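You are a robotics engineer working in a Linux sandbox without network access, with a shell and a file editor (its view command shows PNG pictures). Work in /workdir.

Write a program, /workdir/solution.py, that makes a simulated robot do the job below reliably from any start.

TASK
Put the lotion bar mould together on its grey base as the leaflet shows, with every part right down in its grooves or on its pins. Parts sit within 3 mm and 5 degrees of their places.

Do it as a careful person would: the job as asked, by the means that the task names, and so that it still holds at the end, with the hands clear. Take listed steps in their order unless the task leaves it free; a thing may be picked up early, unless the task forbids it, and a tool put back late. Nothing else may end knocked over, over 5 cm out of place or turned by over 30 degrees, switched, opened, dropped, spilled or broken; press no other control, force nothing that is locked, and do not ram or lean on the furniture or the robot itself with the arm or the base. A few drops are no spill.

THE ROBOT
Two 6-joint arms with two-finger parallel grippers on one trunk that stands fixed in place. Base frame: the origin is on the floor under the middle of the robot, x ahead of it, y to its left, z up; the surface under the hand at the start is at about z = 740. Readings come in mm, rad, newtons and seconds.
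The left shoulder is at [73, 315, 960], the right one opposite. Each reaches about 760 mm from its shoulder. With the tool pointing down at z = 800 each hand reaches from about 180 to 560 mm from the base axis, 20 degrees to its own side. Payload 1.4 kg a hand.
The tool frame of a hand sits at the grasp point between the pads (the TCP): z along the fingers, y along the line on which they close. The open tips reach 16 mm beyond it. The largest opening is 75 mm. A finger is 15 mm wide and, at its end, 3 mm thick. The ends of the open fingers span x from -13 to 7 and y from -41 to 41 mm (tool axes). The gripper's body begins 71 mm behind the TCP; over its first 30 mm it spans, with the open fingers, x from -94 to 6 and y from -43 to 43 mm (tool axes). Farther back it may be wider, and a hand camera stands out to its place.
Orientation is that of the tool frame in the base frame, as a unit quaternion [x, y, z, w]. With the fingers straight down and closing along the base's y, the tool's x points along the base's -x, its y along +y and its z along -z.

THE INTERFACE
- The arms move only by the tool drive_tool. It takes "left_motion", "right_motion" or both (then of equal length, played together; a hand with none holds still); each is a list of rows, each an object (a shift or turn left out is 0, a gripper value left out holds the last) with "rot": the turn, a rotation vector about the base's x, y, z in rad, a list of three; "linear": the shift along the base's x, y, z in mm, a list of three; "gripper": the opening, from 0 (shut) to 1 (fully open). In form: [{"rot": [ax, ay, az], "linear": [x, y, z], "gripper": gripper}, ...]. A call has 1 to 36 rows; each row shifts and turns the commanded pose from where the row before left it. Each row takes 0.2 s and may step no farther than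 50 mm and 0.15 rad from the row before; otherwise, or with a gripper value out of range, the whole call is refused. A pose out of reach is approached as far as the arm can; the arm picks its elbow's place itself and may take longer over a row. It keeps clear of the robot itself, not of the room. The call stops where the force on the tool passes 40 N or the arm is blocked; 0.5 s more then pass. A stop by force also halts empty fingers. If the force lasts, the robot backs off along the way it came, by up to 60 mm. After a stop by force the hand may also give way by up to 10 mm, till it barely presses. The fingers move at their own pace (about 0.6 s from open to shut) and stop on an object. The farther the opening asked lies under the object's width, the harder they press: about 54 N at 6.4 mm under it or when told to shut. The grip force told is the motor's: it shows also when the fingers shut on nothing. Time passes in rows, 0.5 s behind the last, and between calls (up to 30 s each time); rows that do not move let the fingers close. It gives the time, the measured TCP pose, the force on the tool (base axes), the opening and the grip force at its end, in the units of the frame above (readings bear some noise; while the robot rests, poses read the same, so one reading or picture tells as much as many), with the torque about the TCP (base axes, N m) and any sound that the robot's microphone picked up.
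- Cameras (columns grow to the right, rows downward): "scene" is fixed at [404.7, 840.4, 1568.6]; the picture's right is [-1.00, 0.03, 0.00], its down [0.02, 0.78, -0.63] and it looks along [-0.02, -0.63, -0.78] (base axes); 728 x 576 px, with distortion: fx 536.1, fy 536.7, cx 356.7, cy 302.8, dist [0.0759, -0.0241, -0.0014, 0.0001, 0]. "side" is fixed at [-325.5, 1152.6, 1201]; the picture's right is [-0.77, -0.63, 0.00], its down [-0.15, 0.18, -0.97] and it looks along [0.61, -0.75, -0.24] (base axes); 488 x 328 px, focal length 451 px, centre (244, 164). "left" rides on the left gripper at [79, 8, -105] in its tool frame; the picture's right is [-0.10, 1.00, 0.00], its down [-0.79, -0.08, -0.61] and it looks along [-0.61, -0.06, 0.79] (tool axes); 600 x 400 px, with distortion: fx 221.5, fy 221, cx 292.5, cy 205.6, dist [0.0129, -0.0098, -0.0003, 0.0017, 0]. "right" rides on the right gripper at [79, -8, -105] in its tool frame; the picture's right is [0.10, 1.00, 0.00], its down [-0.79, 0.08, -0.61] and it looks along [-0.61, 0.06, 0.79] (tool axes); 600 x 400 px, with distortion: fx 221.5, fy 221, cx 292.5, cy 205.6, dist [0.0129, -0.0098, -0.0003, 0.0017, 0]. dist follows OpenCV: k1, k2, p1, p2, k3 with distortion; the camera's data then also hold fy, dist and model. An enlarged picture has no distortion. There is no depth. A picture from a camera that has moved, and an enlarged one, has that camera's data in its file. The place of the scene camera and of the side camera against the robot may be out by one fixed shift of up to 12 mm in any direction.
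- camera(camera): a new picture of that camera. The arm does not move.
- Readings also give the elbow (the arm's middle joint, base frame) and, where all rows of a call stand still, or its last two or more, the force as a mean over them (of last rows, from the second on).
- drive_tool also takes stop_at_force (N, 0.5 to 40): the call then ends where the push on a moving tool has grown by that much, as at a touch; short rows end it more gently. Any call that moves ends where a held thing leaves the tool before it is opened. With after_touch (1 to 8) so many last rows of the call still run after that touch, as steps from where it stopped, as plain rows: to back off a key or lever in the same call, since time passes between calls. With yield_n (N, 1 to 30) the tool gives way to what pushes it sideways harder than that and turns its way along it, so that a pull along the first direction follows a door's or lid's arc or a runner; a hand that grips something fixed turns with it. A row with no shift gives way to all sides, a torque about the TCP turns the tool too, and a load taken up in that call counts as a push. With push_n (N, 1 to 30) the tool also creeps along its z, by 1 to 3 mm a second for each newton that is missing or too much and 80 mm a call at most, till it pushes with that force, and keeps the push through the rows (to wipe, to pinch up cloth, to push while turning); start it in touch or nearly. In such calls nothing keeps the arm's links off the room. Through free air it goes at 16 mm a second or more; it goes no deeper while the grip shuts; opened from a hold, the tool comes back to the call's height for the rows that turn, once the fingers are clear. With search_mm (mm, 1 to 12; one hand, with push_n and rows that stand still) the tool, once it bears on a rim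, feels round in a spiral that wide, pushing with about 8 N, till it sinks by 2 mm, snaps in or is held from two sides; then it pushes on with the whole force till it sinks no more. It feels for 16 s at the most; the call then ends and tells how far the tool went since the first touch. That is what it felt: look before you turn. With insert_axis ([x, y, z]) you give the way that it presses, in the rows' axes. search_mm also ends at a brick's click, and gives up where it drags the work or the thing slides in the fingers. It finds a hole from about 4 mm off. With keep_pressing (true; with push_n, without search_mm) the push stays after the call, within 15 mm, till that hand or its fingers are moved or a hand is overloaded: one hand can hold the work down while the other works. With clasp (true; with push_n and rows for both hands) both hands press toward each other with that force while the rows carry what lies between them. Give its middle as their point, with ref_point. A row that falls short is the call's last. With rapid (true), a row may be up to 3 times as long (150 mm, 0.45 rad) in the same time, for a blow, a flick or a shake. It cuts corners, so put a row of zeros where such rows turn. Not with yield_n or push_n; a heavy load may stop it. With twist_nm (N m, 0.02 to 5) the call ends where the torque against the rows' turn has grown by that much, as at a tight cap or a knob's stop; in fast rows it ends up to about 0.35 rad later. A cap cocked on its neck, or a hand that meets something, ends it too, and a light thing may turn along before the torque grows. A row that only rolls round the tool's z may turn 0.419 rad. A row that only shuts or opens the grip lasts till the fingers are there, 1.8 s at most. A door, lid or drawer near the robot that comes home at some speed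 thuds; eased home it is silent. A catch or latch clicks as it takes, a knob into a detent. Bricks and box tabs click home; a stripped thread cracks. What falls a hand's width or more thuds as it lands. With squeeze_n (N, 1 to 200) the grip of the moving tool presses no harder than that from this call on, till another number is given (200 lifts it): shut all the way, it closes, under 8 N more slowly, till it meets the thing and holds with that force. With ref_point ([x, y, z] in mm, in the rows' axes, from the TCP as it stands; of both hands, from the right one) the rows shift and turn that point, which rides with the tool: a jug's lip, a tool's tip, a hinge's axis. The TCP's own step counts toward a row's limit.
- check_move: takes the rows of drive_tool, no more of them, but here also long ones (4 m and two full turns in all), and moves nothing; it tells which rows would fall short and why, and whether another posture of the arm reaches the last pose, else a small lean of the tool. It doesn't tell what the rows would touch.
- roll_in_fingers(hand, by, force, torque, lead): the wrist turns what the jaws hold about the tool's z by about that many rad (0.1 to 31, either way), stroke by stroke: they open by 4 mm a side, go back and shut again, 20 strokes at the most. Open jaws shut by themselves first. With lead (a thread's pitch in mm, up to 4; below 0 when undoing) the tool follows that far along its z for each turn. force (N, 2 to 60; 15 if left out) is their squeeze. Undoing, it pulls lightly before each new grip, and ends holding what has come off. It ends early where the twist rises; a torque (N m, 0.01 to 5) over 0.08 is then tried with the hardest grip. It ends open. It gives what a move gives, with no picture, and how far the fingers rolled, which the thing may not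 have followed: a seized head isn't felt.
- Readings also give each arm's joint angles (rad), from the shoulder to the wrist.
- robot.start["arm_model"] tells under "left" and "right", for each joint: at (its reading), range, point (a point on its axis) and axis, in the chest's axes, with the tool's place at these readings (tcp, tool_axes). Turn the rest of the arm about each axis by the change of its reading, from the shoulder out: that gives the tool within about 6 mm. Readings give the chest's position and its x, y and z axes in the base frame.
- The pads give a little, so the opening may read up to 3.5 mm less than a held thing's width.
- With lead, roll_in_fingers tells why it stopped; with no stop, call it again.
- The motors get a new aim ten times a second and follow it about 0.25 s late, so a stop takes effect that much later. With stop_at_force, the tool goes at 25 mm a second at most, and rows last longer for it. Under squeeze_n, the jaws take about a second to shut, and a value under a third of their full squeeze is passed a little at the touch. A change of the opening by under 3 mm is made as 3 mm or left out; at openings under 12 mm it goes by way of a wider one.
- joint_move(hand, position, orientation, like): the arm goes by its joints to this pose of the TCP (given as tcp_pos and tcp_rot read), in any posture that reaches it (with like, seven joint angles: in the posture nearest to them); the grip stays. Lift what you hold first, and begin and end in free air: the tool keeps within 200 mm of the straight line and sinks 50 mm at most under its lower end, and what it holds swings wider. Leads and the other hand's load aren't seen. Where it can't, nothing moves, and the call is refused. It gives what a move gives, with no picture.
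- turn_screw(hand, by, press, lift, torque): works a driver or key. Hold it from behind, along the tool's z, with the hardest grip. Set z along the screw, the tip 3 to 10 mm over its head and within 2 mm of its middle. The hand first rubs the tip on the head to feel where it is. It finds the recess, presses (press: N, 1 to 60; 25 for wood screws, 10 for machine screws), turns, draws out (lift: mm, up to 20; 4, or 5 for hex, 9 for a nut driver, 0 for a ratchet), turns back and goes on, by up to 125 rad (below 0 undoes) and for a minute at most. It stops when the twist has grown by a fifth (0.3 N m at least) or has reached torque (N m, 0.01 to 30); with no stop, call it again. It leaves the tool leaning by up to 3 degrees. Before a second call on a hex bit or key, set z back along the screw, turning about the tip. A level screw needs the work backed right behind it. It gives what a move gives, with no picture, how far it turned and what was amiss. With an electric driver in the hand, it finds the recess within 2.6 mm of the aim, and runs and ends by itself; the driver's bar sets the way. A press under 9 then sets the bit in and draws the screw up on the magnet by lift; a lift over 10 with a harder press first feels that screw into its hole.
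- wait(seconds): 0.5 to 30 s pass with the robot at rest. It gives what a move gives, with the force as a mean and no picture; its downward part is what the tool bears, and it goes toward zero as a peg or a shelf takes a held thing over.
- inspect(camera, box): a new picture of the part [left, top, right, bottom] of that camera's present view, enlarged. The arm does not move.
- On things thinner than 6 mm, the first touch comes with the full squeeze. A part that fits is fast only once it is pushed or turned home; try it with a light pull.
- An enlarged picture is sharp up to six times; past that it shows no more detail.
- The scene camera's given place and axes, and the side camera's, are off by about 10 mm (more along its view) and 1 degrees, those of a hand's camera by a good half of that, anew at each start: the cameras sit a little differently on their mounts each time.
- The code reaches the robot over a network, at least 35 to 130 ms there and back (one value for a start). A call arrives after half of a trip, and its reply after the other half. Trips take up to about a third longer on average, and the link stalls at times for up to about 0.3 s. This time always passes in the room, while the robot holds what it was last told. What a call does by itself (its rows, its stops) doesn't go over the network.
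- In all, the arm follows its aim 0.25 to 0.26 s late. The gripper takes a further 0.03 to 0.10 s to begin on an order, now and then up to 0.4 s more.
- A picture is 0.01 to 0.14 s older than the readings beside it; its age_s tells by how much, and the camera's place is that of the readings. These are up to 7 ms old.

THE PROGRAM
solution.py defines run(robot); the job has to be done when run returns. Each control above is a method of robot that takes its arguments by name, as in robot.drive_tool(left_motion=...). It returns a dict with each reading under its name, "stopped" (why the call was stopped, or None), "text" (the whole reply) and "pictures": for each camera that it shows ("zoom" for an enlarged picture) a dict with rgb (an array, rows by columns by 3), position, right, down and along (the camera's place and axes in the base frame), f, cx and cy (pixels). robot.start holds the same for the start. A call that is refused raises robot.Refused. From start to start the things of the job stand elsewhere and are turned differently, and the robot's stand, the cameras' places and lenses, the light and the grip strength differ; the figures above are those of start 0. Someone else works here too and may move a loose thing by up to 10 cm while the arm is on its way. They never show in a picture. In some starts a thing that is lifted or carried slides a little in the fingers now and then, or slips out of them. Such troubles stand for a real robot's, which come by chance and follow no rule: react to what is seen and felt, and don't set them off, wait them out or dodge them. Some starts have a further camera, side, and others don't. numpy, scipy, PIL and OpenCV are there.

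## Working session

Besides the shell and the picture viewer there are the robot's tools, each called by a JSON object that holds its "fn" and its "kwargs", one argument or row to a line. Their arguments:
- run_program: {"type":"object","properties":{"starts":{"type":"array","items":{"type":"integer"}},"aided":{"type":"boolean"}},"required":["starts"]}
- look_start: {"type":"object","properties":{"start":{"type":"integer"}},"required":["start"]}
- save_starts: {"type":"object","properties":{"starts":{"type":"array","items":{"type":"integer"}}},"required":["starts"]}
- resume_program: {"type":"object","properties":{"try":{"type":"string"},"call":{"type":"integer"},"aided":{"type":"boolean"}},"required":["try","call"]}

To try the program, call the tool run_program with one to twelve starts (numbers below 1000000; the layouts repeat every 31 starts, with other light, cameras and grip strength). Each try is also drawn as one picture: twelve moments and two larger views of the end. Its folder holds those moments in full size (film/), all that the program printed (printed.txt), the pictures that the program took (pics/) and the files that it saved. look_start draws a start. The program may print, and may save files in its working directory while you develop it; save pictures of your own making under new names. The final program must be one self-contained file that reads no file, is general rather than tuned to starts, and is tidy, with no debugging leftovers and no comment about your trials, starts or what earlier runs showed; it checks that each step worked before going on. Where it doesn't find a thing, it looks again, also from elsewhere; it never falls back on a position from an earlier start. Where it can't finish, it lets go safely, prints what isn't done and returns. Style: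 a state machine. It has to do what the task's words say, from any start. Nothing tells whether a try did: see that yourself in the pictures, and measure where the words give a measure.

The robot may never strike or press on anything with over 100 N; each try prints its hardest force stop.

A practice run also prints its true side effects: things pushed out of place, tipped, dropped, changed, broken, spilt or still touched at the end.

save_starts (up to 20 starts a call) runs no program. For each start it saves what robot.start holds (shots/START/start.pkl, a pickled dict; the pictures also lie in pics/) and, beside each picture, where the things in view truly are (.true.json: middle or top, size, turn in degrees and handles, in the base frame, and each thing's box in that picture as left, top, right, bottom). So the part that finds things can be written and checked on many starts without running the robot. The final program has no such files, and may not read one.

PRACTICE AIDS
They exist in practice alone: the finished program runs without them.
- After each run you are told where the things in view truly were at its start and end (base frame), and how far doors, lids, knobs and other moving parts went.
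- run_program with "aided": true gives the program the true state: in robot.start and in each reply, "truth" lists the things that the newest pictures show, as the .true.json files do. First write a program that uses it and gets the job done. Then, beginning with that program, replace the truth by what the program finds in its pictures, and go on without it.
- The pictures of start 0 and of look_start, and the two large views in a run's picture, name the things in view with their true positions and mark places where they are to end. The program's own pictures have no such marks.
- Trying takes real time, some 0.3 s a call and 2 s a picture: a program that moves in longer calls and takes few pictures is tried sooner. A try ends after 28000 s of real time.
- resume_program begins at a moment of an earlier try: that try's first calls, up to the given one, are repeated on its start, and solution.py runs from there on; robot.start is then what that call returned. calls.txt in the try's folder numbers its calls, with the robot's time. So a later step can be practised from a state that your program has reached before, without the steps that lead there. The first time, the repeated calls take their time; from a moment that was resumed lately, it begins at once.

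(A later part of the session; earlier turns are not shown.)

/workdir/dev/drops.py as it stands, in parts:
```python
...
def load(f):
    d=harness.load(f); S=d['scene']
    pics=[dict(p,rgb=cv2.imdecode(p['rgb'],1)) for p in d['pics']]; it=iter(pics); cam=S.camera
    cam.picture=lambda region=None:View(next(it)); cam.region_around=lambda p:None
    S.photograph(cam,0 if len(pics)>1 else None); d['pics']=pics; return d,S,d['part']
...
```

```bash
cd /workdir; cat src/i_machine.py; cat dev/harness.py; cat dev/cfg.json; cat dev/hook_drops.py; cat dev/t_find.py; cat dev/ed.py dev/build.py
```

```text
# ------------------------------------------------------------------ the job

class Assembly:
    """The state machine. Each state is a method that returns the name of the next one."""

    SETBACKS_PER_PART = 14
    SURVEY_SPOTS = ((0, 220), (0, 420), (0, -280), (-60, 0))

    def __init__(self, robot):
        belief = Belief()
        self.robot = robot
        self.arms = [Arm(belief, robot, name) for name in ("left", "right")]
        self.overseer = Camera(belief, robot, "scene")
        self.scene = Scene(belief, self.arms)
        self.mover = Mover(self.scene)
        self.errand, self.move = None, None
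        self.setbacks, self.most_seated = 0, 0
        self.kit_found = self.hands_know_kit = self.base_drawn = self.base_returned = False
        self.state = "calibrate"

    def step(self):
        try:
            self.state = getattr(self, self.state)()
        except (Trouble, self.robot.Refused, np.linalg.LinAlgError) as trouble:
            print(f"Trouble in state {self.state}: {trouble}")
            self.setbacks += 1
            if self.state == "give_up":
                self.state = "report"
            else:
                self.state = "recover" if self.setbacks <= self.SETBACKS_PER_PART else "give_up"

    # -------------------------------------------------------------- how the job stands

    def seated(self, shape=None):
        return [part for part in self.scene.parts if shape in (None, part.shape) and part.seat is not None]

    def lost(self):
        return [part for part in self.scene.parts if part.lost]

    def holder(self):
        return next((arm for arm in self.arms if arm.held), None)

    def open_seats(self):
        """The shape and the free seats of the first step that is not complete."""
        for shape, seats in STEPS:
            free = [seat for seat in seats
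                    if not any(np.allclose(seat[:3, 3], part.seat[:3, 3], atol=1) for part in self.seated(shape))]
            if free:
                return shape, free
        return None, []

    def take_stock(self):
        """Count those parts as seated, and only those, that are seen right down in a seat."""
        base = self.scene.base
        for part in self.scene.parts:
            if part.lost or part.parent in self.arms:
                part.seat = None
            elif part.seat is None:
                for seat, relabel in itertools.product(dict(STEPS)[part.shape], part.shape.symmetries):
                    place, corners = inverse(base.pose() @ seat) @ part.pose() @ relabel, part.shape.corners
                    if (abs(apply(place, corners) - corners) < (5, 5, 2.2)).all():
                        part.rebase(base, relabel)
                        part.seat = seat
        if len(self.seated()) > self.most_seated:
            self.most_seated, self.setbacks = len(self.seated()), 0
        if self.errand and self.errand.part.seat is not None:
            self.errand = None

    def workplace(self):
        """Where on the board both hands reach all of the base."""
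        return shift(-np.clip(self.scene.board.pose()[0, 3] - 390, 0, 125))

    # -------------------------------------------------------------- finding things

    def calibrate(self):
        for arm in self.arms:
            self.scene.calibrate(arm)
        return "find_kit"

    def find_kit(self):
        """Look for the base with the fixed camera, and failing that with the hands' cameras."""
        scene = self.scene
        self.mover.park()
        for camera in [self.overseer] + [arm.camera for arm in self.arms if not arm.held]:
            if camera.parent:
                self.mover.travel({camera.parent: self.mover.viewpoint(camera.parent, (0, 0))})
            scene.photograph(camera)
            for moved in [scene.base, scene.board] if self.kit_found else [scene.board]:
                before = scene.belief.save()
                moved.loosen((100, 100, 0), (0, 0, 20))
                if scene.locate_base(140 if self.kit_found else 280, 32):
                    self.kit_found = True
                    return "survey"
                scene.belief.restore(before)
        raise Trouble("the kit is not in sight")

    def survey(self):
        """Check on all loose parts with the fixed camera, and search for those that are not in place."""
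        scene = self.scene
        self.mover.park()
        for spot in self.SURVEY_SPOTS:
            area = apply(scene.board.pose() @ shift(*spot), list(itertools.product((-170, 170), (-130, 130), (0, 50))))
            scene.look(self.overseer, area)
            for part in scene.parts:
                if part.parent not in self.arms and part.shown > 30 and abs(scene.on_board(part.pose())[1, 3] - spot[1]) < 130:
                    part.lost |= part.match < (0.75 if part.shape is WALL and part.seat is None else 0.25)
            for part in self.lost():
                scene.find(part)
        scene.in_doubt = False
        return "choose" if self.hands_know_kit else "meet"

    def meet(self):
        """Show the base to both hand cameras, which tells the errors of the arms."""
        scene = self.scene
        self.mover.travel({arm: self.mover.viewpoint(arm, (0, 80 * arm.side)) for arm in self.arms})
        for arm in self.arms:
            scene.photograph(arm.camera)
            if not scene.locate_base(80, 8):
                raise Trouble(f"the {arm.name} hand's camera does not see the base")
        self.hands_know_kit = True
        return "choose"

    def search(self):
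        """Look for a lost part from nearby, starting where it was last known."""
        scene, part = self.scene, self.lost()[0]
        last = apply(scene.on_board(part.pose()), part.shape.middle)[:2]
        spots = sorted(grid((-110, 60), range(-400, 501, 150)), key=lambda spot: np.linalg.norm(spot - last))
        for spot, aside in itertools.product([last] + spots, (-40, 40)):
            arms = sorted(self.arms, key=lambda arm: -arm.side * apply(scene.board.pose(), (*spot, 0))[1])
            tool = self.mover.viewpoint(arms[0], spot, aside)
            if tool is not None:
                self.mover.travel({arms[0]: tool}, FULL_OPENING)
                scene.look(arms[0].camera)
                if scene.find(part):
                    return "choose"
        raise Trouble(f"a {part.shape.name} is missing")

    # -------------------------------------------------------------- part after part

    def choose(self):
        """Decide what comes next. Of a step's seats the hardest is served first, while there is a choice of parts."""
        self.take_stock()
        shape, seats = self.open_seats()
        if self.holder():
            return "route"
        if self.scene.in_doubt:
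            return "survey"
        if self.lost():
            return "search"
        if shape is None:
            return "push_back" if self.base_drawn and not self.base_returned else "finish"
        if not self.seated() and self.scene.base.local[0, 3] > self.workplace()[0, 3] + 20:
            return "draw"
        parts, prefer = [part for part in self.scene.parts if part.shape is shape and part.seat is None], max
        if self.errand and self.errand.part in parts:
            parts, prefer = [self.errand.part], min
            if stands(shape, parts[0].pose()):
                seats = [self.errand.seat]
        for thorough in (False, True):
            picks = [Planner(self.scene, seat, thorough).pick(parts) for seat in seats]
            picks = [pick for pick in picks if pick.cost < np.inf]
            if picks:
                self.errand = prefer(picks, key=lambda pick: pick.cost)
                return "pick"
        raise Trouble(f"no hand can bring a {shape.name} to its place")

    def draw(self):
        before = self.scene.base.local[0, 3]
        self.base_drawn = True
        draw_base(self.mover, self.workplace())
        if self.scene.base.local[0, 3] > before - 10:
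            raise Trouble("the base does not come along")
        return "choose"

    def pick(self):
        self.setbacks += 1
        take(self.mover, self.errand)
        return "route"

    def route(self):
        """Decide where the held part goes, from how it has come to lie in the fingers."""
        arm = self.holder()
        hold = arm, arm.held, inverse(arm.held.local), arm.grasp.width
        self.move = Move(np.inf)
        for thorough in (False, True):
            planner = Planner(self.scene, self.errand.seat, thorough)
            if self.move.cost == np.inf and not arm.held.refuted():
                self.move = planner.onward(*hold)
        if self.move.cost == np.inf:
            self.move = planner.anywhere(*hold)
        if self.move.cost == np.inf:
            raise Trouble(f"there is no place for the {arm.held.shape.name}")
        return self.move.state

    def fit(self):
        arm = self.holder()
        shape = arm.held.shape
        arm.held.rebase(arm, self.move.relabel)
        fitter = Fitter(self.mover, arm, self.move.goal)
        if shape is POST:
            fitter.fit_post()
        else:
            fitter.fit_between(self.seated(POST if shape in (WALL, BAR) else WALL))
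        return "release"

    def set_down(self):
        set_down(self.mover, self.holder(), self.move.goal)
        return "release"

    def hand_over(self):
        hand_over(self.mover, self.holder(), self.move.goal, self.move.grasp)
        return "route"

    def release(self):
        leave(self.mover, self.holder())
        return "choose"

    def push_back(self):
        self.base_returned = True
        return_base(self.mover)
        return "survey"

    # -------------------------------------------------------------- troubles, and the end

    def recover(self):
        """Feel whether a part is still held, free both hands, and look the whole kit over again."""
        scene = self.scene
        for arm in self.arms:
            if arm.held:
                arm.grip(0)
                if not arm.feels(arm.grasp.width):
                    arm.held.rebase(scene.board)
                    arm.held.lost, arm.held = True, None
            elif arm.opening == 0 and arm.width > 1.5:
                arm.grip(min(arm.width + 10, FULL_OPENING))
            if tip_of(arm.pose())[2] < self.mover.floor() - 30:
                arm.glide(drawn_back(arm.pose(), 25), free=False)
        scene.jostle()
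        return "survey" if self.kit_found and self.setbacks % 3 else "find_kit"

    def give_up(self):
        """Put down whatever is still held."""
        arm = self.holder()
        if arm:
            move = Planner(self.scene, None, True).anywhere(arm, arm.held, inverse(arm.held.local), arm.grasp.width)
            if move.cost < np.inf:
                set_down(self.mover, arm, move.goal)
            leave(self.mover, arm)
        self.mover.park()
        return "report"

    def finish(self):
        self.mover.park()
        return "report"

    def report(self):
        for shape, seats in STEPS:
            if len(self.seated(shape)) < len(seats):
                print(f"Not done: {len(seats) - len(self.seated(shape))} of {len(seats)} {shape.name}s are not in place.")
        if len(self.seated()) == len(self.scene.parts):
            print("The mould is put together.")
        return None


def run(robot):
    assembly = Assembly(robot)
    while assembly.state:
        assembly.step()
"""dev only: runs prog with logging, checkpoints and overlays. config in /workdir/dev/cfg.json"""
from dbg import *
import json, sys, io, traceback, os
import prog
from prog import DEG
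SHAPES={n:getattr(prog,n) for n in 'BASE POST WALL TEAL PINK BAR BOARD'.split()}
class Proxy:
    def __init__(s,r,n): s.r=r; s.Refused=r.Refused; s.start=r.start; s.n=n; s.last=r.start; s.truth=r.start.get('truth'); s.spent={}; s.pics=[]
    def __getattr__(s,name):
        f=getattr(s.r,name)
        def g(**k):
            t=time.time(); t0=s.last.get('t',0); r=f(**k); s.n+=1; s.spent[name]=s.spent.get(name,0)+time.time()-t
            if 'left_tcp_pos' in r: s.last=r
            if r.get('truth'): s.truth=r['truth']
            if name=='inspect': s.pics=(s.pics+[r['pictures']['zoom']])[-2:]
            if r.get('stopped'): log('STOPPED',r['stopped'])
            return r
        return g
class P(pickle.Pickler):
    def persistent_id(s,o):
        if isinstance(o,Proxy): return 'robot'
        if isinstance(o,(prog.View,prog.Fit)): return 'none'
        for n,v in SHAPES.items():
            if o is v: return n
class U(pickle.Unpickler):
    def persistent_load(s,i): return RB if i=='robot' else None if i=='none' else SHAPES[i]
def load(path): return U(open(path,'rb')).load()
RB=None; LOG=None; CFG={}; BEFORE=[None]
def log(*a):
    if LOG: print('[%d]'%RB.n,*a,file=LOG,flush=True)
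def vec(T): return '(%s | %s)'%(' '.join('%.1f'%v for v in T[:3,3]),' '.join('%.1f'%v for v in prog.turn_of(T)/DEG))
def wrap(cls,name,after):
    f=getattr(cls,name)
    def g(*a,**k):
        try: r=f(*a,**k)
        except prog.Trouble as e: after(e,*a,**k); raise
        after(r,*a,**k); return r
    setattr(cls,name,g)
def save_look(S,tag=''):
    ims=overlay(S.latest,1.0); W=np.concatenate([i[:576,:728] if S.camera.parent is None else i[:390,:590] for i in ims],1)
    Image.fromarray(W).save('look/%04d.jpg'%RB.n,quality=88)
    if CFG.get('raw') or S.camera.parent is None:
        pics=[dict(p,rgb=cv2.imencode('.png',np.ascontiguousarray(p['rgb']))[1]) for p in RB.pics[-len(S.views):]]
        if not os.path.exists('look/%04d.pkl'%RB.n): P(open('look/%04d.pkl'%RB.n,'wb')).dump(dict(pics=pics,scene=S,arm=S.camera.parent,before=BEFORE[0],reply={k:v for k,v in RB.last.items() if k not in('pictures','text')}))
def on_look(r,S,cam,*a,**k):
    arm=cam.parent
    log('  look',cam.name[0],'FAIL' if isinstance(r,Exception) else '',grades(S),*(['tip',prog.tip_of(prog.inverse(S.base.pose())@arm.pose()).round(1),'w%.1f'%arm.width] if arm else []),*([vec(S.base.local),RB.last[arm.name+'_ft_force']] if arm and arm.opening==0 and not arm.held else [])); save_look(S)
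def on_find(r,S,part,*a,**k): log('  find',part.shape.name,r,vec(part.local),'%.2f/%d'%(part.match,part.shown)); save_look(S)
def on_locate(r,S,*a,**k): log('  locate',S.camera.name,r,grades(S) if S.latest else ''); S.latest and save_look(S)
def on_move(r,F,*places,**k): log('  move to',vec(places[-1]),'got',vec(F.place()),'hand',vec(prog.inverse(F.part.local)@prog.turned(y=180)),'m%.2f/%d'%(F.part.match,F.part.shown),'Fz',RB.last[F.arm.name+'_ft_force'][2])
def run(robot):
    global RB,LOG
    cfg=json.load(open('/workdir/dev/cfg.json')); os.makedirs('look',exist_ok=True); os.makedirs('ck',exist_ok=True); LOG=open('log.txt','w')
    CFG.update(cfg); wrap(prog.Scene,'photograph',lambda r,S,*a,**k:BEFORE.__setitem__(0,S.belief.save())); wrap(prog.Scene,'look',on_look); wrap(prog.Scene,'find',on_find); wrap(prog.Fitter,'move',on_move); wrap(prog.Scene,'locate_base',on_locate); prog.print=lambda *a:(log('PRINT',*a),print(*a))
    if robot.start.get('t',0)>0:
        RB=Proxy(robot,int(os.path.basename(cfg['resume']).split('_')[0])); A=load(cfg['resume'])
        if cfg.get('state'): A.state=cfg['state']
    else: RB=Proxy(robot,0); A=prog.Assembly(RB)
    t0=time.time(); k=0
    if cfg.get('hook'): exec(open(cfg['hook']).read(),{'A':A,'RB':RB,'log':log,'vec':vec,'H':sys.modules[__name__],**vars(prog)})
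    try:
        while A.state:
            P(open('ck/%04d_%s.pkl'%(RB.n,A.state),'wb')).dump(A)
            done=sum(p.seat is not None for p in A.scene.parts)
            if A.state==cfg.get('stop') and done>=cfg.get('stop_at',0) and k: break
            x=''
            if A.state=='pick':
                T=A.errand; x='%s %s at %s seat %s cost %.0f approach %s open %.0f depth %.0f'%(T.arm.name,T.part.shape.name,vec(A.scene.on_board(T.part.pose())),vec(T.seat),T.cost,vec(T.approach@prog.turned(y=180)),T.opening,T.grasp.depth)
            if A.state in('set_down','hand_over'): x='%s cost %.0f'%(vec(A.move.goal),A.move.cost)
            log('STATE',A.state,'t=%.0f real=%.0f'%(RB.last['t'],time.time()-t0),x); A.step(); k+=1
    except Exception as e:
        log(traceback.format_exc()); print('EXC',repr(e))
    log('seated',' '.join(p.shape.name[0]+'%.1f'%(prog.inverse(p.seat)@p.local)[2,3] for p in A.scene.parts if p.seat is not None))
    print('calls',RB.n,'state',A.state,'seated',sum(p.seat is not None for p in A.scene.parts),'real %.0f'%(time.time()-t0),{k:round(v) for k,v in RB.spent.items()})
{"hook":"/workdir/dev/hook_drops.py","assemble":0,"drops":8}
# practice only: lets parts fall on purpose and records pictures of them for the finder
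import random, os, pickle
rng=random.Random(int(abs(RB.start['left_tcp_pos'][0]*1000))); S=A.scene; os.makedirs('drops',exist_ok=True)
def advance(until):
    while A.state and not until(): log('STATE',A.state); A.step()
def dump(tag,part):
    pics=[dict(p,rgb=cv2.imencode('.png',np.ascontiguousarray(p['rgb']))[1]) for p in RB.pics[-len(S.views):]]
    H.P(open('drops/%04d_%s.pkl'%(RB.n,tag),'wb')).dump(dict(pics=pics,scene=S,part=part,truth=RB.truth))
def drop(pick):
    take(A.mover,pick); arm,part=pick.arm,pick.part
    goal=S.base.pose()@pick.seat@inverse(part.local)
    mv=Planner(S,pick.seat,False).seating(arm,part,inverse(part.local),1)
    if mv.cost<np.inf: goal=S.base.pose()@mv.goal@inverse(part.local@mv.relabel)
    path=arm.high_path(goal,A.mover.floor()); n=rng.randint(4,len(path)-1); rows=arm.rows_along(path[:n+1]); rows[-2]={**rows[-2],'gripper':(pick.grasp.width+6)/75}; arm.opening=pick.grasp.width+6
    drive({arm:rows}); part.rebase(S.board); part.lost=True; arm.held=None
    log('DROP',part.shape.name,n,len(path),vec(part.local)); k=S.parts.index(part)
    A.mover.park(); spot=apply(part.local,part.shape.middle)[:2]
    S.look(A.overseer,apply(S.board.pose()@shift(*spot),list(itertools.product((-170,170),(-130,130),(0,50))))); dump('%02d_scene'%k,part)
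    for aside in (-40,40):
        for a in sorted(A.arms,key=lambda a:-a.side*apply(S.board.pose(),(*spot,0))[1]):
            tool=A.mover.viewpoint(a,spot,aside)
            if tool is not None:
                A.mover.travel({a:tool},FULL_OPENING); S.look(a.camera,apply(S.board.pose()@shift(*spot),list(itertools.product((-120,120),(-120,120),(0,50))))); dump('%02d_%s'%(k,a.name),part); break
first=H.CFG.get('assemble',0)
advance(lambda:A.state=='pick' and len(A.seated())>=first)
todo=[p for p in S.parts if p.seat is None]; rng.shuffle(todo)
for part in todo[:H.CFG.get('drops',8)]:
    try:
        seats=list(dict(STEPS)[part.shape]); rng.shuffle(seats)
        for seat in seats:
            pick=Planner(S,seat,False).direct(part,part.pose())
            if pick.cost<np.inf: drop(pick); break
    except Trouble as e:
        log('TROUBLE',e)
        for arm in A.arms:
            if arm.held: arm.held.rebase(S.board); arm.held.lost=True; arm.held=None
            arm.grip(40)
A.state=None
from drops import *
used={}; known={}; ims=[]; sel=sys.argv[2:]
for (run,k),fs in groups(sys.argv[1]).items():
    d,S,part=load(fs[0]); c,t=truth(run,d,S,part,used.setdefault((run,part.shape),[]))
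    if t is None or c[2]<-100: continue
    used[run,part.shape].append(c); out=[]; kf='/tmp/known_%s_%d.pkl'%(run,k)
    if sel and '%s/%d'%(run[9:],k) not in sel:
        if os.path.exists(kf): known[run,k]=pickle.load(open(kf,'rb'))
        continue
    F=Finder(None); t0=time.time()
    for f in fs:
        d,S,part=load(f); F.scene=S
        for (r,j),pl in known.items():
            if r==run and j!=k: S.parts[j].put(S.board,pl,1,1); S.parts[j].lost=False
        F.keep_view()
    F.best_guess(part,apply(part.local,part.shape.middle)[:2],attitudes_of(part.shape))
    for n,(score,pl,sides,m) in enumerate(F.trials[:4]):
        e=np.linalg.norm(apply(pl,part.shape.middle)-c); tilt=np.arccos(pl[2,2])/DEG
        good=e<3.5 and min(abs(tilt-t['tilt']),abs(180-tilt-t['tilt']) if part.shape in(WALL,BAR) else 99)<6
        out.append('%s e%.0f t%.0f %.1f %.2f s%d'%('OK ' if good else 'bad',e,tilt,score,m,sides))
        if good and (run,k) not in known: known[run,k]=pl; pickle.dump(pl,open(kf,'wb'))
    if sel:
        part.put(S.board,F.trials[0][1],.3,.3); fit=Fit(S.belief,S.board,F.views,[part],S.bodies()); o=overlay(fit,1.0)
        for v,im in zip(F.views,o): ims.append(cv2.getRectSubPix(im,(400,300),tuple(np.clip(v.project(apply(v.to_camera,[c]))[0],(200,150),v.size-(200,150)))))
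        ims+=[ims[-1]*0]*(3-len(o))
    print(run[9:]+'/%d'%k,part.shape.name[:6],'tilt',t['tilt'],'|',' | '.join(out),'%.0fs'%(time.time()-t0),flush=True)
if ims: sheet(ims,3)
def sub(f,a,b,n=1):
    f='/workdir/'+f; s=open(f).read(); assert s.count(a)>=1,(f,a); open(f,'w').write(s.replace(a,b) if n==0 else s.replace(a,b,n))
def between(f,a,b,new):
    """replace from the start of a up to (not including) b"""
    f='/workdir/'+f; s=open(f).read(); i=s.index(a); j=s.index(b,i) if b else len(s); open(f,'w').write(s[:i]+new+s[j:])
import glob
def source(): return ''.join(open(f).read() for f in sorted(glob.glob('/workdir/src/[a-z]_*.py')))
if __name__=='__main__': open('/workdir/dev/prog.py','w').write(source())
```

```bash
cd /workdir; cat dev/t_survey.py dev/drops.py dev/dbg.py dev/brief.py dev/looks.py; grep -n "def find" -A45 /tmp/src_bak1/f_scene.py | head -120; ls runs | tr '\n' ' '; ls shots | tr '\n' ' '
```

```text
"""offline survey on saved start pictures"""
from dbg import *
import prog, json, sys
from prog import *
class R:
    Refused=KeyError
    def __init__(s,n): s.start=pickle.load(open(f'/workdir/shots/{n}/start.pkl','rb')); s.u={c:und(p) for c,p in s.start['pictures'].items()}
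    def inspect(s,camera,box):
        p=dict(s.u[camera]); h,w=p['rgb'].shape[:2]; k=w/(box[2]-box[0])
        M=np.array([[k,0,-k*box[0]+.5*k-.5],[0,k,-k*box[1]+.5*k-.5]]); p['rgb']=cv2.warpAffine(p['rgb'],M,(w,h),flags=cv2.INTER_CUBIC,borderMode=cv2.BORDER_REPLICATE)
        p['f']*=k; p['cx']=(p['cx']-box[0])*k; p['cy']=(p['cy']-box[1])*k; return {'pictures':{'zoom':p}}
Mover.park=lambda s:None
for n in ([int(a) for a in sys.argv[1:]] or range(31)):
    r=R(n); A=Assembly(r); S=A.scene; t=time.time(); seen={}
    for c in ['scene','left','right','side']:
        for th in json.load(open(f'/workdir/shots/{n}/pics/000_{c}.true.json'))['things']: seen[(th['name'],tuple(th.get('centre',th.get('top',[]))))]=th
    td=[k[1] for k in seen if k[0]=='teal divider']; bx,by=td[0][0],max(t[1] for t in td)+147
    W=np.array([np.array(k[1])-(bx,by,749) for k in seen if k[0]=='mould wall'])
    try: A.step(); A.step(); A.step(); e=''
    except Trouble as x: e=x
    err=[np.linalg.norm(W-apply(p.local,WALL.middle),axis=1) for p in S.parts if p.shape is WALL and not p.lost]
    print(n,(S.board.pose()[:3,3]-(bx,by,749)).round(0),'walls',[(int(d.argmin()),round(d.min())) for d in err],'lost',[p.shape.name for p in A.lost()],e,'t%.0f'%(time.time()-t),flush=True)
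from dbg import *
import prog, harness, glob, sys
from prog import *
NAME={POST:'corner post',WALL:'mould wall',TEAL:'teal divider',PINK:'pink divider',BAR:'lock bar'}
def load(f):
    d=harness.load(f); S=d['scene']
    pics=[dict(p,rgb=cv2.imdecode(p['rgb'],1)) for p in d['pics']]; it=iter(pics); cam=S.camera
    cam.picture=lambda region=None:View(next(it)); cam.region_around=lambda p:None
    S.photograph(cam,0 if len(pics)>1 else None); d['pics']=pics; return d,S,d['part']
def groups(pat):
    G={}
    for f in sorted(glob.glob('/workdir/runs/%s/drops/*.pkl'%pat)): G.setdefault((f.split('/')[3],int(f.split('_')[-2])),[]).append(f)
    return G
def truth(run,d,S,part,used):
    t0=[t for t in pickle.load(open('/workdir/shots/%d/start.pkl'%(int(run.split('start')[1])%31),'rb')).get('truth',[])]
    import json; n=int(run.split('start')[1])%31; seen=[]
    for c in ['scene','left','right','side']: seen+=json.load(open(f'/workdir/shots/{n}/pics/000_{c}.true.json'))['things']
    td=[t['centre'] for t in seen if t['name']=='teal divider']; o=np.array([td[0][0],max(t[1] for t in td)+147,749])
    known=[apply(S.on_board(p.pose()),p.shape.middle) for p in S.parts if p.shape is part.shape and not p.lost]+used
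    c=[(np.array(t['centre'])-o,t) for t in d['truth'] if t['name']==NAME[part.shape]]
    c=[x for x in c if all(np.linalg.norm(x[0]-k)>7 for k in known)]
    return min(c,key=lambda x:np.linalg.norm(x[0]-part.local[:3,3])) if c else (None,None)
if __name__=='__main__':
    ims=[]; used={}
    for (run,k),fs in groups(sys.argv[1]).items():
        d,S,part=load(fs[0]); c,t=truth(run,d,S,part,used.setdefault((run,part.shape),[]))
        if t is None: print(run,k,part.shape.name,'no truth'); continue
        used[run,part.shape].append(c); print(run,k,part.shape.name,len(fs),c,'moved %.0f'%np.linalg.norm((c-part.local[:3,3])[:2]),'yaw',t['yaw'],'tilt',t['tilt'],np.array(t['foot_top_z'])-749)
        d,S,part=load(fs[-1]); v=S.views[0]; u=v.project(apply(inverse(S.on_board(S.camera.pose())),[c]))[0]
        im=cv2.getRectSubPix(d['pics'][0]['rgb'],(250,200),tuple(np.clip(u,0,v.size))); cv2.putText(im,'%s/%d'%(run[9:],k),(2,14),0,.5,(255,0,255),1); ims.append(im)
    sheet(ims,7)
import os; os.environ.setdefault('OMP_NUM_THREADS','1'); os.environ.setdefault('OPENBLAS_NUM_THREADS','1')
import numpy as np, cv2, pickle, time
cv2.setNumThreads(1)
from PIL import Image
np.set_printoptions(precision=2,suppress=True,linewidth=220)
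def und(p):
    if 'dist' not in p: return p
    p=dict(p); K=np.array([[p['f'],0,p['cx']-.5],[0,p['fy'],p['cy']-.5],[0,0,1]]); K2=K.copy(); K2[1,1]=p['f']
    p['rgb']=cv2.undistort(np.ascontiguousarray(p['rgb']),K,np.array(p['dist'],float),None,K2); return p
def overlay(fit,k=1.5):
    import prog
    out=[]
    for s in fit.samples:
        im=cv2.resize(s.view.image.astype(np.uint8)[:396 if s.view.size[0]<700 else 576],None,fx=k,fy=k,interpolation=cv2.INTER_CUBIC)
        c=s.contrast(8); o,h=prog.nearest_peaks(c[:,5:12]); ok=(abs(o)<1.2)&(h>np.minimum(1.5+2.5*np.median(c,1),11))
        for u,n,g,w in zip((s.pixels+.5)*k-.5,s.normals,ok,s.weights):
            t=n[::-1]*(1,-1)*1.2; cv2.line(im,tuple(((u-t)*8).round().astype(int)),tuple(((u+t)*8).round().astype(int)),(0,0,255) if w<1 else (0,190,0) if g else (255,0,0),1,cv2.LINE_8,3)
        out.append(im)
    return out
def sheet(ims,cols,name='/workdir/pics/m0.png'):
    h=max(i.shape[0] for i in ims); w=max(i.shape[1] for i in ims); W=np.zeros((h*(-(-len(ims)//cols)),w*cols,3),np.uint8)
    for k,i in enumerate(ims): W[k//cols*h:k//cols*h+i.shape[0],k%cols*w:k%cols*w+i.shape[1]]=i
    Image.fromarray(W).save(name)
def grades(S): return ' '.join('%s%.2f/%d'%(b.shape.name[0]+b.shape.name[-1],b.match,b.shown) for b in S.latest.bodies if b.shown>=10)
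"""brief.py RUN [from] [to] [-l]: log without looks"""
import sys,glob,re
a=[x for x in sys.argv[1:] if x!='-l']
for d in sorted(glob.glob('/workdir/runs/'+a[0]+'*')):
    print('==',d); lo=int(a[1]) if len(a)>1 else 0; hi=int(a[2]) if len(a)>2 else 1e9; n=0
    for l in open(d+'/log.txt'):
        m=re.match(r'\[(\d+)\]',l); n=int(m.group(1)) if m else n
        if not lo<=n<=hi or (' look ' in l and 'FAIL' not in l and '-l' not in sys.argv) or re.match(r'\s+[~^]+$',l) or re.search('STATE (choose|release|fit) ',l): continue
        print(l.rstrip()[:190].replace('   ',' ').replace('-0.0 ','0 ').replace('0.0 ','0 ') if 0 else re.sub(r'(?<![\d.])-?0\.0\b','0',l.rstrip()).replace('   ',' ')[:190])
"""looks.py RUN n1 n2 ... -> pics/m0.png (overlays)"""
import sys,glob; sys.path.insert(0,'/workdir/dev')
from dbg import *
d=sorted(glob.glob('/workdir/runs/'+sys.argv[1]+'*'))[0]; ims=[]
for n in sys.argv[2:]:
    im=np.array(Image.open('%s/look/%04d.jpg'%(d,int(n)))); cv2.putText(im,n,(5,20),0,.7,(255,0,255),2); ims.append(im)
sheet(ims,1 if max(i.shape[1] for i in ims)>700 else 2)
172:    def find(self, part, attitudes):
173-        """Search the last picture for a lost part that rests on the board or beside it."""
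174-        view, samples, shape = self.views[-1], self.latest.samples[-1], part.shape
175-        to_camera = inverse(self.on_board(self.camera.pose()))
176-        spots = grid(np.arange(-260, 220, 4), np.arange(-560, 600, 4))
177-        seen = apply(to_camera, np.c_[spots, np.full(len(spots), 20)])
178-        shown = view.shows(seen)
179-        if not shown.any():
180-            return False
181-        known = np.array([body.confirmed() for body in self.latest.bodies])[samples.owner]
182-        field = edge_field(view, zip(samples.pixels[known], samples.normals[known]),
183-                           max(2.0, 2.3 * view.focal / np.median(seen[shown, 2])))
184-        height_at = self.height_map(part)
185-
186-        def rest_height(attitude, spots):
187-            middles = apply(attitude, shape.middle + np.outer((-0.3, 0, 0.3), shape.high * (1, 0, 0)))
188-            return np.median([height_at(spots + middle[:2]) for middle in middles], 0) - apply(attitude, shape.corners)[:, 2].min()
189-
190-        before, best = self.belief.save(), (0.0, None)
191-        part.lost = False
192-        for place in [self.on_board(part.pose())] + likely_places(view, field, shape, attitudes, spots[shown], to_camera, rest_height, 10):
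193-            part.put(self.board, place, 2.5, 2.5)
194-            if self.fit() and part.match > 0.55 and self.clearance(apply(part.pose(), shape.core), [part]) > 0:
195-                best = max(best, ((part.match - 0.4) * np.sqrt(part.shown), part.local), key=lambda entry: entry[0])
196-            self.belief.restore(before)
197-        part.lost = best[0] < 1.5
198-        if not part.lost:
199-            part.put(self.board, best[1], 2, 2)
200-        self.fit()
201-        return not part.lost
202-
203-    def clearance(self, points, without=()):
204-        """The least distance from some points to the table, the leaflet and the things on the board."""
205-        board = self.board.pose()
206-        gaps = [apply(inverse(board), points)[:, 2].min() + BOARD_HEIGHT, distance_to(self.LEAFLET, board, points)]
207-        return min(gaps + [distance_to(body.shape, body.pose(), points) for body in self.bodies()
208-                           if body not in without and not isinstance(body.parent, Arm)])
002_start1 004_start1 005_start1 006_start7 007_start10 007_start15 007_start4 008_start10 008_start4 009_start4 010_start0 010_start1 010_start10 010_start4 011_start4 012_start4 013_start4 014_start4 015_start4 016_start4 017_start4 018_start4 019_start4 020_start2 020_start3 020_start5 020_start6 021_start14 021_start17 021_start2 021_start23 021_start3 021_start5 021_start6 021_start9 022_start6 023_start0 023_start1 023_start13 023_start20 023_start24 023_start8 0 1 10 11 12 13 14 15 16 17 18 19 2 20 21 22 23 24 25 26 27 28 29 3 30 4 5 6 7 8 9 
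```

```bash
cd /workdir; python3 - <<'E'
import json,glob,numpy as np
for s in range(31):
    f=glob.glob(f'shots/{s}/pics/*scene.true.json')
    if not f: continue
    T=json.load(open(f[0]))
    T=T if isinstance(T,list) else T.get('things',T)
    if s==0: print(T[0], [t['name'] for t in T])
    b=[t for t in T if 'base' in t['name']][0]
    c=np.array(b.get('centre',b.get('middle'))); a=np.radians(b['yaw']); 
    a=(a+np.pi/4)%(np.pi/2)-np.pi/4
    R=np.array([[np.cos(a),np.sin(a)],[-np.sin(a),np.cos(a)]])
    out=[]
    for t in T:
        if 'wall' in t['name']:
            p=R@(np.array(t['centre'])-c)[:2]; out.append('(%4.0f %4.0f %4.0f)'%(*p,(t['yaw']-np.degrees(a)+90)%180-90))
    print(s,c.round(0),round(np.degrees(a)),*out)
E
```

```text
{'name': 'corner post', 'centre': [424.0, 472.0, 782.0], 'size': [16.0, 16.0, 67.0], 'yaw': -90.0, 'tilt': 0, 'foot_top_z': [749.0, 816.0], 'box': [336, 412, 348, 435]} ['corner post', 'corner post', 'corner post', 'corner post', 'mould wall', 'mould wall', 'mould wall', 'mould wall', 'teal divider', 'teal divider', 'pink divider', 'pink divider', 'lock bar', 'lock bar']Traceback (most recent call last):
  File "<stdin>", line 8, in <module>
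IndexError: list index out of range
```

```bash
cd /workdir; python3 - <<'E'
import json,glob,numpy as np
for n in range(31):
    seen={}
    for c in ['scene','left','right','side']:
        try:
            for th in json.load(open(f'/workdir/shots/{n}/pics/000_{c}.true.json'))['things']: seen[(th['name'],tuple(th.get('centre',th.get('top',[]))))]=th
        except FileNotFoundError: pass
    td=[k[1] for k in seen if k[0]=='teal divider']; bx,by=td[0][0],max(t[1] for t in td)+147
    print(n,bx,by,*['(%4.0f %4.0f %4.0f)'%(k[1][0]-bx,k[1][1]-by,(t['yaw']+90)%180-90) for k,t in seen.items() if k[0]=='mould wall'])
E
```

```text
0 452.0 80.0 (   0  294    0) (  83  463  -88) (   0  196    0) (  47  149   -2)
1 502.0 -20.0 (   0  294    0) (   0  245    0) (   0  196    0) (   0  147    0)
2 552.0 -20.0 (   0  294    0) ( -19  478    6) (   0  196    0) ( -20  151  -11)
3 552.0 80.0 (   0  294    0) ( -65  491  -36) (   0  196    0) ( -61  133   -3)
4 502.0 80.0 (   0  294    0) (   0  245    0) (   0  196    0) (   0  147    0)
5 552.0 -70.0 (   0  294    0) (  52  250   -8) (   0  196    0) (-115  147    2)
6 502.0 30.0 (   0  294    0) (  38  493   -6) (   0  196    0) (  32  142  -13)
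7 452.0 130.0 (   0  294    0) (   0  245    0) (   0  196    0) (   0  147    0)
8 552.0 -20.0 (   0  294    0) ( 124  402   35) (   0  196    0) (   0  147    0)
9 552.0 -20.0 (   0  294    0) ( -12  498    2) (   0  196    0) (   0  147    0)
10 502.0 30.0 (   0  294    0) (   0  245    0) (   0  196    0) (   0  147    0)
11 502.0 30.0 (   0  294    0) (   0  245    0) (   0  196    0) (   0  147    0)
12 452.0 130.0 (   0  294    0) ( -54  478   17) (   0  196    0) (  31  143   12)
13 502.0 -170.0 (   0  294    0) ( -96  221   11) (  83  125    1) ( -98  154   -3)
14 452.0 130.0 (   0  294    0) ( 107  392   63) (   0  196    0) (   0  147    0)
15 452.0 130.0 (   0  294    0) (   0  245    0) (   0  196    0) (   0  147    0)
16 502.0 30.0 (   0  294    0) (   0  245    0) (   0  196    0) (   0  147    0)
17 502.0 30.0 (   0  294    0) (-109  425   74) (   0  196    0) (   0  147    0)
18 552.0 -20.0 (   0  294    0) ( -58  251    3) (  17  196   -4) (   0  147    0)
19 552.0 -70.0 (   0  294    0) (   0  245    0) (   0  196    0) (   0  147    0)
20 502.0 130.0 (   0  294    0) ( -49  254    2) (   0  196    0) (   0  147    0)
21 502.0 30.0 (   0  294    0) (   0  245    0) ( -30  203    0) (   0  147    0)
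22 552.0 -20.0 (   0  294    0) ( -59  231   -3) (   0  196    0) (  64  160   -1)
23 552.0 -20.0 (   0  294    0) (-116  258  -86) (   0  196    0) (   0  147    0)
24 452.0 130.0 (   0  294    0) ( 128  362  -87) (   0  196    0) (   0  147    0)
25 552.0 80.0 (   0  294    0) ( -58  431   89) (   0  196    0) ( -77  152   11)
26 552.0 -70.0 (   0  294    0) (  -7  235   -3) (   0  196    0) (   0  147    0)
27 502.0 -70.0 (   0  294    0) (   0  245    0) (   0  196    0) ( -98  141   -2)
28 552.0 -20.0 (   0  294    0) ( -79  409   83) ( -22  190   -4) (   0  147    0)
29 502.0 -70.0 (   0  294    0) (   0  245    0) (   0  196    0) (   0  147    0)
30 502.0 80.0 (   0  294    0) (-110  404  -66) (  41  186   -7) (   0  147    0)
```

```bash
cd /workdir; ls runs/021_start2 runs/021_start2/film; tail -5 runs/021_start2/log.txt; for r in runs/021_*; do echo $r; grep -n "STATE push_back\|STATE draw" $r/log.txt | head; cat $r/printed.txt | tail -3; done
```

```text
runs/021_start2:
calls.txt
ck
film
film.png
log.txt
look
pics
printed.txt
solution.py

runs/021_start2/film:
00_0s.png
01_31s.png
02_60s.png
03_97s.png
04_126s.png
05_158s.png
06_209s.png
07_265s.png
08_333s.png
09_459s.png
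10_566s.png
11_677s.png
[742]   locate scene False be0.70/171 bd0.37/597 ct0.46/15 ct0.87/13 wl0.74/36 wl0.71/11 wl0.46/165 tr0.42/35 pr0.84/26 tr0.41/31 pr0.85/104 lr0.32/45 lr0.26/68
[742]   look s FAIL be0.70/171 bd0.37/597 ct0.46/15 ct0.87/13 wl0.74/36 wl0.71/11 wl0.46/165 tr0.42/35 pr0.84/26 tr0.41/31 pr0.85/104 lr0.32/45 lr0.26/68
[742] PRINT Trouble in state survey: the pictures do not match the kit
[742] STATE give_up t=671 real=1038 
[742] seated c0.0 c0.0 c-0.0 c-0.0 w0.0 w0.0 w0.2 w0.1 t0.0 p0.2 t0.0 p0.1 l0.1 l0.1
runs/021_start14
14:[15] STATE draw t=15 real=27 
425:[749] STATE push_back t=717 real=1118 
443:[772] STATE push_back t=741 real=1146 
Trouble in state survey: the pictures do not match the kit
Trouble in state survey: the pictures do not match the kit
calls 801 state None seated 14 real 1209 {'inspect': 305, 'drive_tool': 818}
runs/021_start17
25:[20] STATE draw t=42 real=63 
422:[720] STATE push_back t=744 real=1169 
441:[744] STATE push_back t=769 real=1206 
460:[767] STATE push_back t=796 real=1249 
479:[790] STATE push_back t=822 real=1288 
498:[813] STATE push_back t=849 real=1324 
518:[836] STATE push_back t=875 real=1361 
537:[859] STATE push_back t=902 real=1396 
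Trouble in state push_back: the pictures do not match the kit
Trouble in state push_back: the pictures do not match the kit
calls 873 state None seated 14 real 1413 {'inspect': 343, 'drive_tool': 955}
runs/021_start2
16:[15] STATE draw t=18 real=35 
399:[706] STATE push_back t=642 real=963 
Trouble in state survey: the pictures do not match the kit
Trouble in state survey: the pictures do not match the kit
calls 742 state None seated 14 real 1038 {'inspect': 250, 'drive_tool': 697}
runs/021_start23
14:[15] STATE draw t=14 real=25 
403:[718] STATE push_back t=662 real=1005 
422:[741] STATE push_back t=684 real=1038 
441:[764] STATE push_back t=708 real=1069 
460:[787] STATE push_back t=732 real=1102 
479:[811] STATE push_back t=758 real=1142 
498:[835] STATE push_back t=783 real=1177 
517:[859] STATE push_back t=808 real=1214 
Trouble in state push_back: the pictures do not match the kit
Trouble in state push_back: the pictures do not match the kit
calls 873 state None seated 14 real 1231 {'inspect': 290, 'drive_tool': 848}
runs/021_start3
16:[15] STATE draw t=20 real=38 
Trouble in state fit: the move was stopped: stopped in row 9 (right hand): the held thing left the tool; the commanded pose is now the measured one
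calls 408 state None seated 8 real 616 {'inspect': 169, 'drive_tool': 390}
runs/021_start5
15:[15] STATE draw t=17 real=32 
Trouble in state fit: the move was stopped: stopped in row 16 (right hand): the held thing left the tool; the commanded pose is now the measured one
calls 721 state None seated 13 real 1020 {'inspect': 256, 'drive_tool': 685}
runs/021_start6
15:[15] STATE draw t=16 real=32 
Trouble in state fit: the corner post is no longer in the fingers as it was
calls 77 state None seated 0 real 124 {'inspect': 36, 'drive_tool': 68}
runs/021_start9
14:[15] STATE draw t=14 real=27 
395:[706] STATE push_back t=703 real=1061 
414:[729] STATE push_back t=726 real=1094 
433:[752] STATE push_back t=753 real=1130 
452:[775] STATE push_back t=779 real=1164 
471:[798] STATE push_back t=804 real=1202 
490:[821] STATE push_back t=830 real=1239 
509:[844] STATE push_back t=856 real=1277 
Trouble in state push_back: the pictures do not match the kit
Trouble in state push_back: the pictures do not match the kit
calls 858 state None seated 14 real 1296 {'inspect': 361, 'drive_tool': 846}
```

View /workdir/runs/021_start9/film.png

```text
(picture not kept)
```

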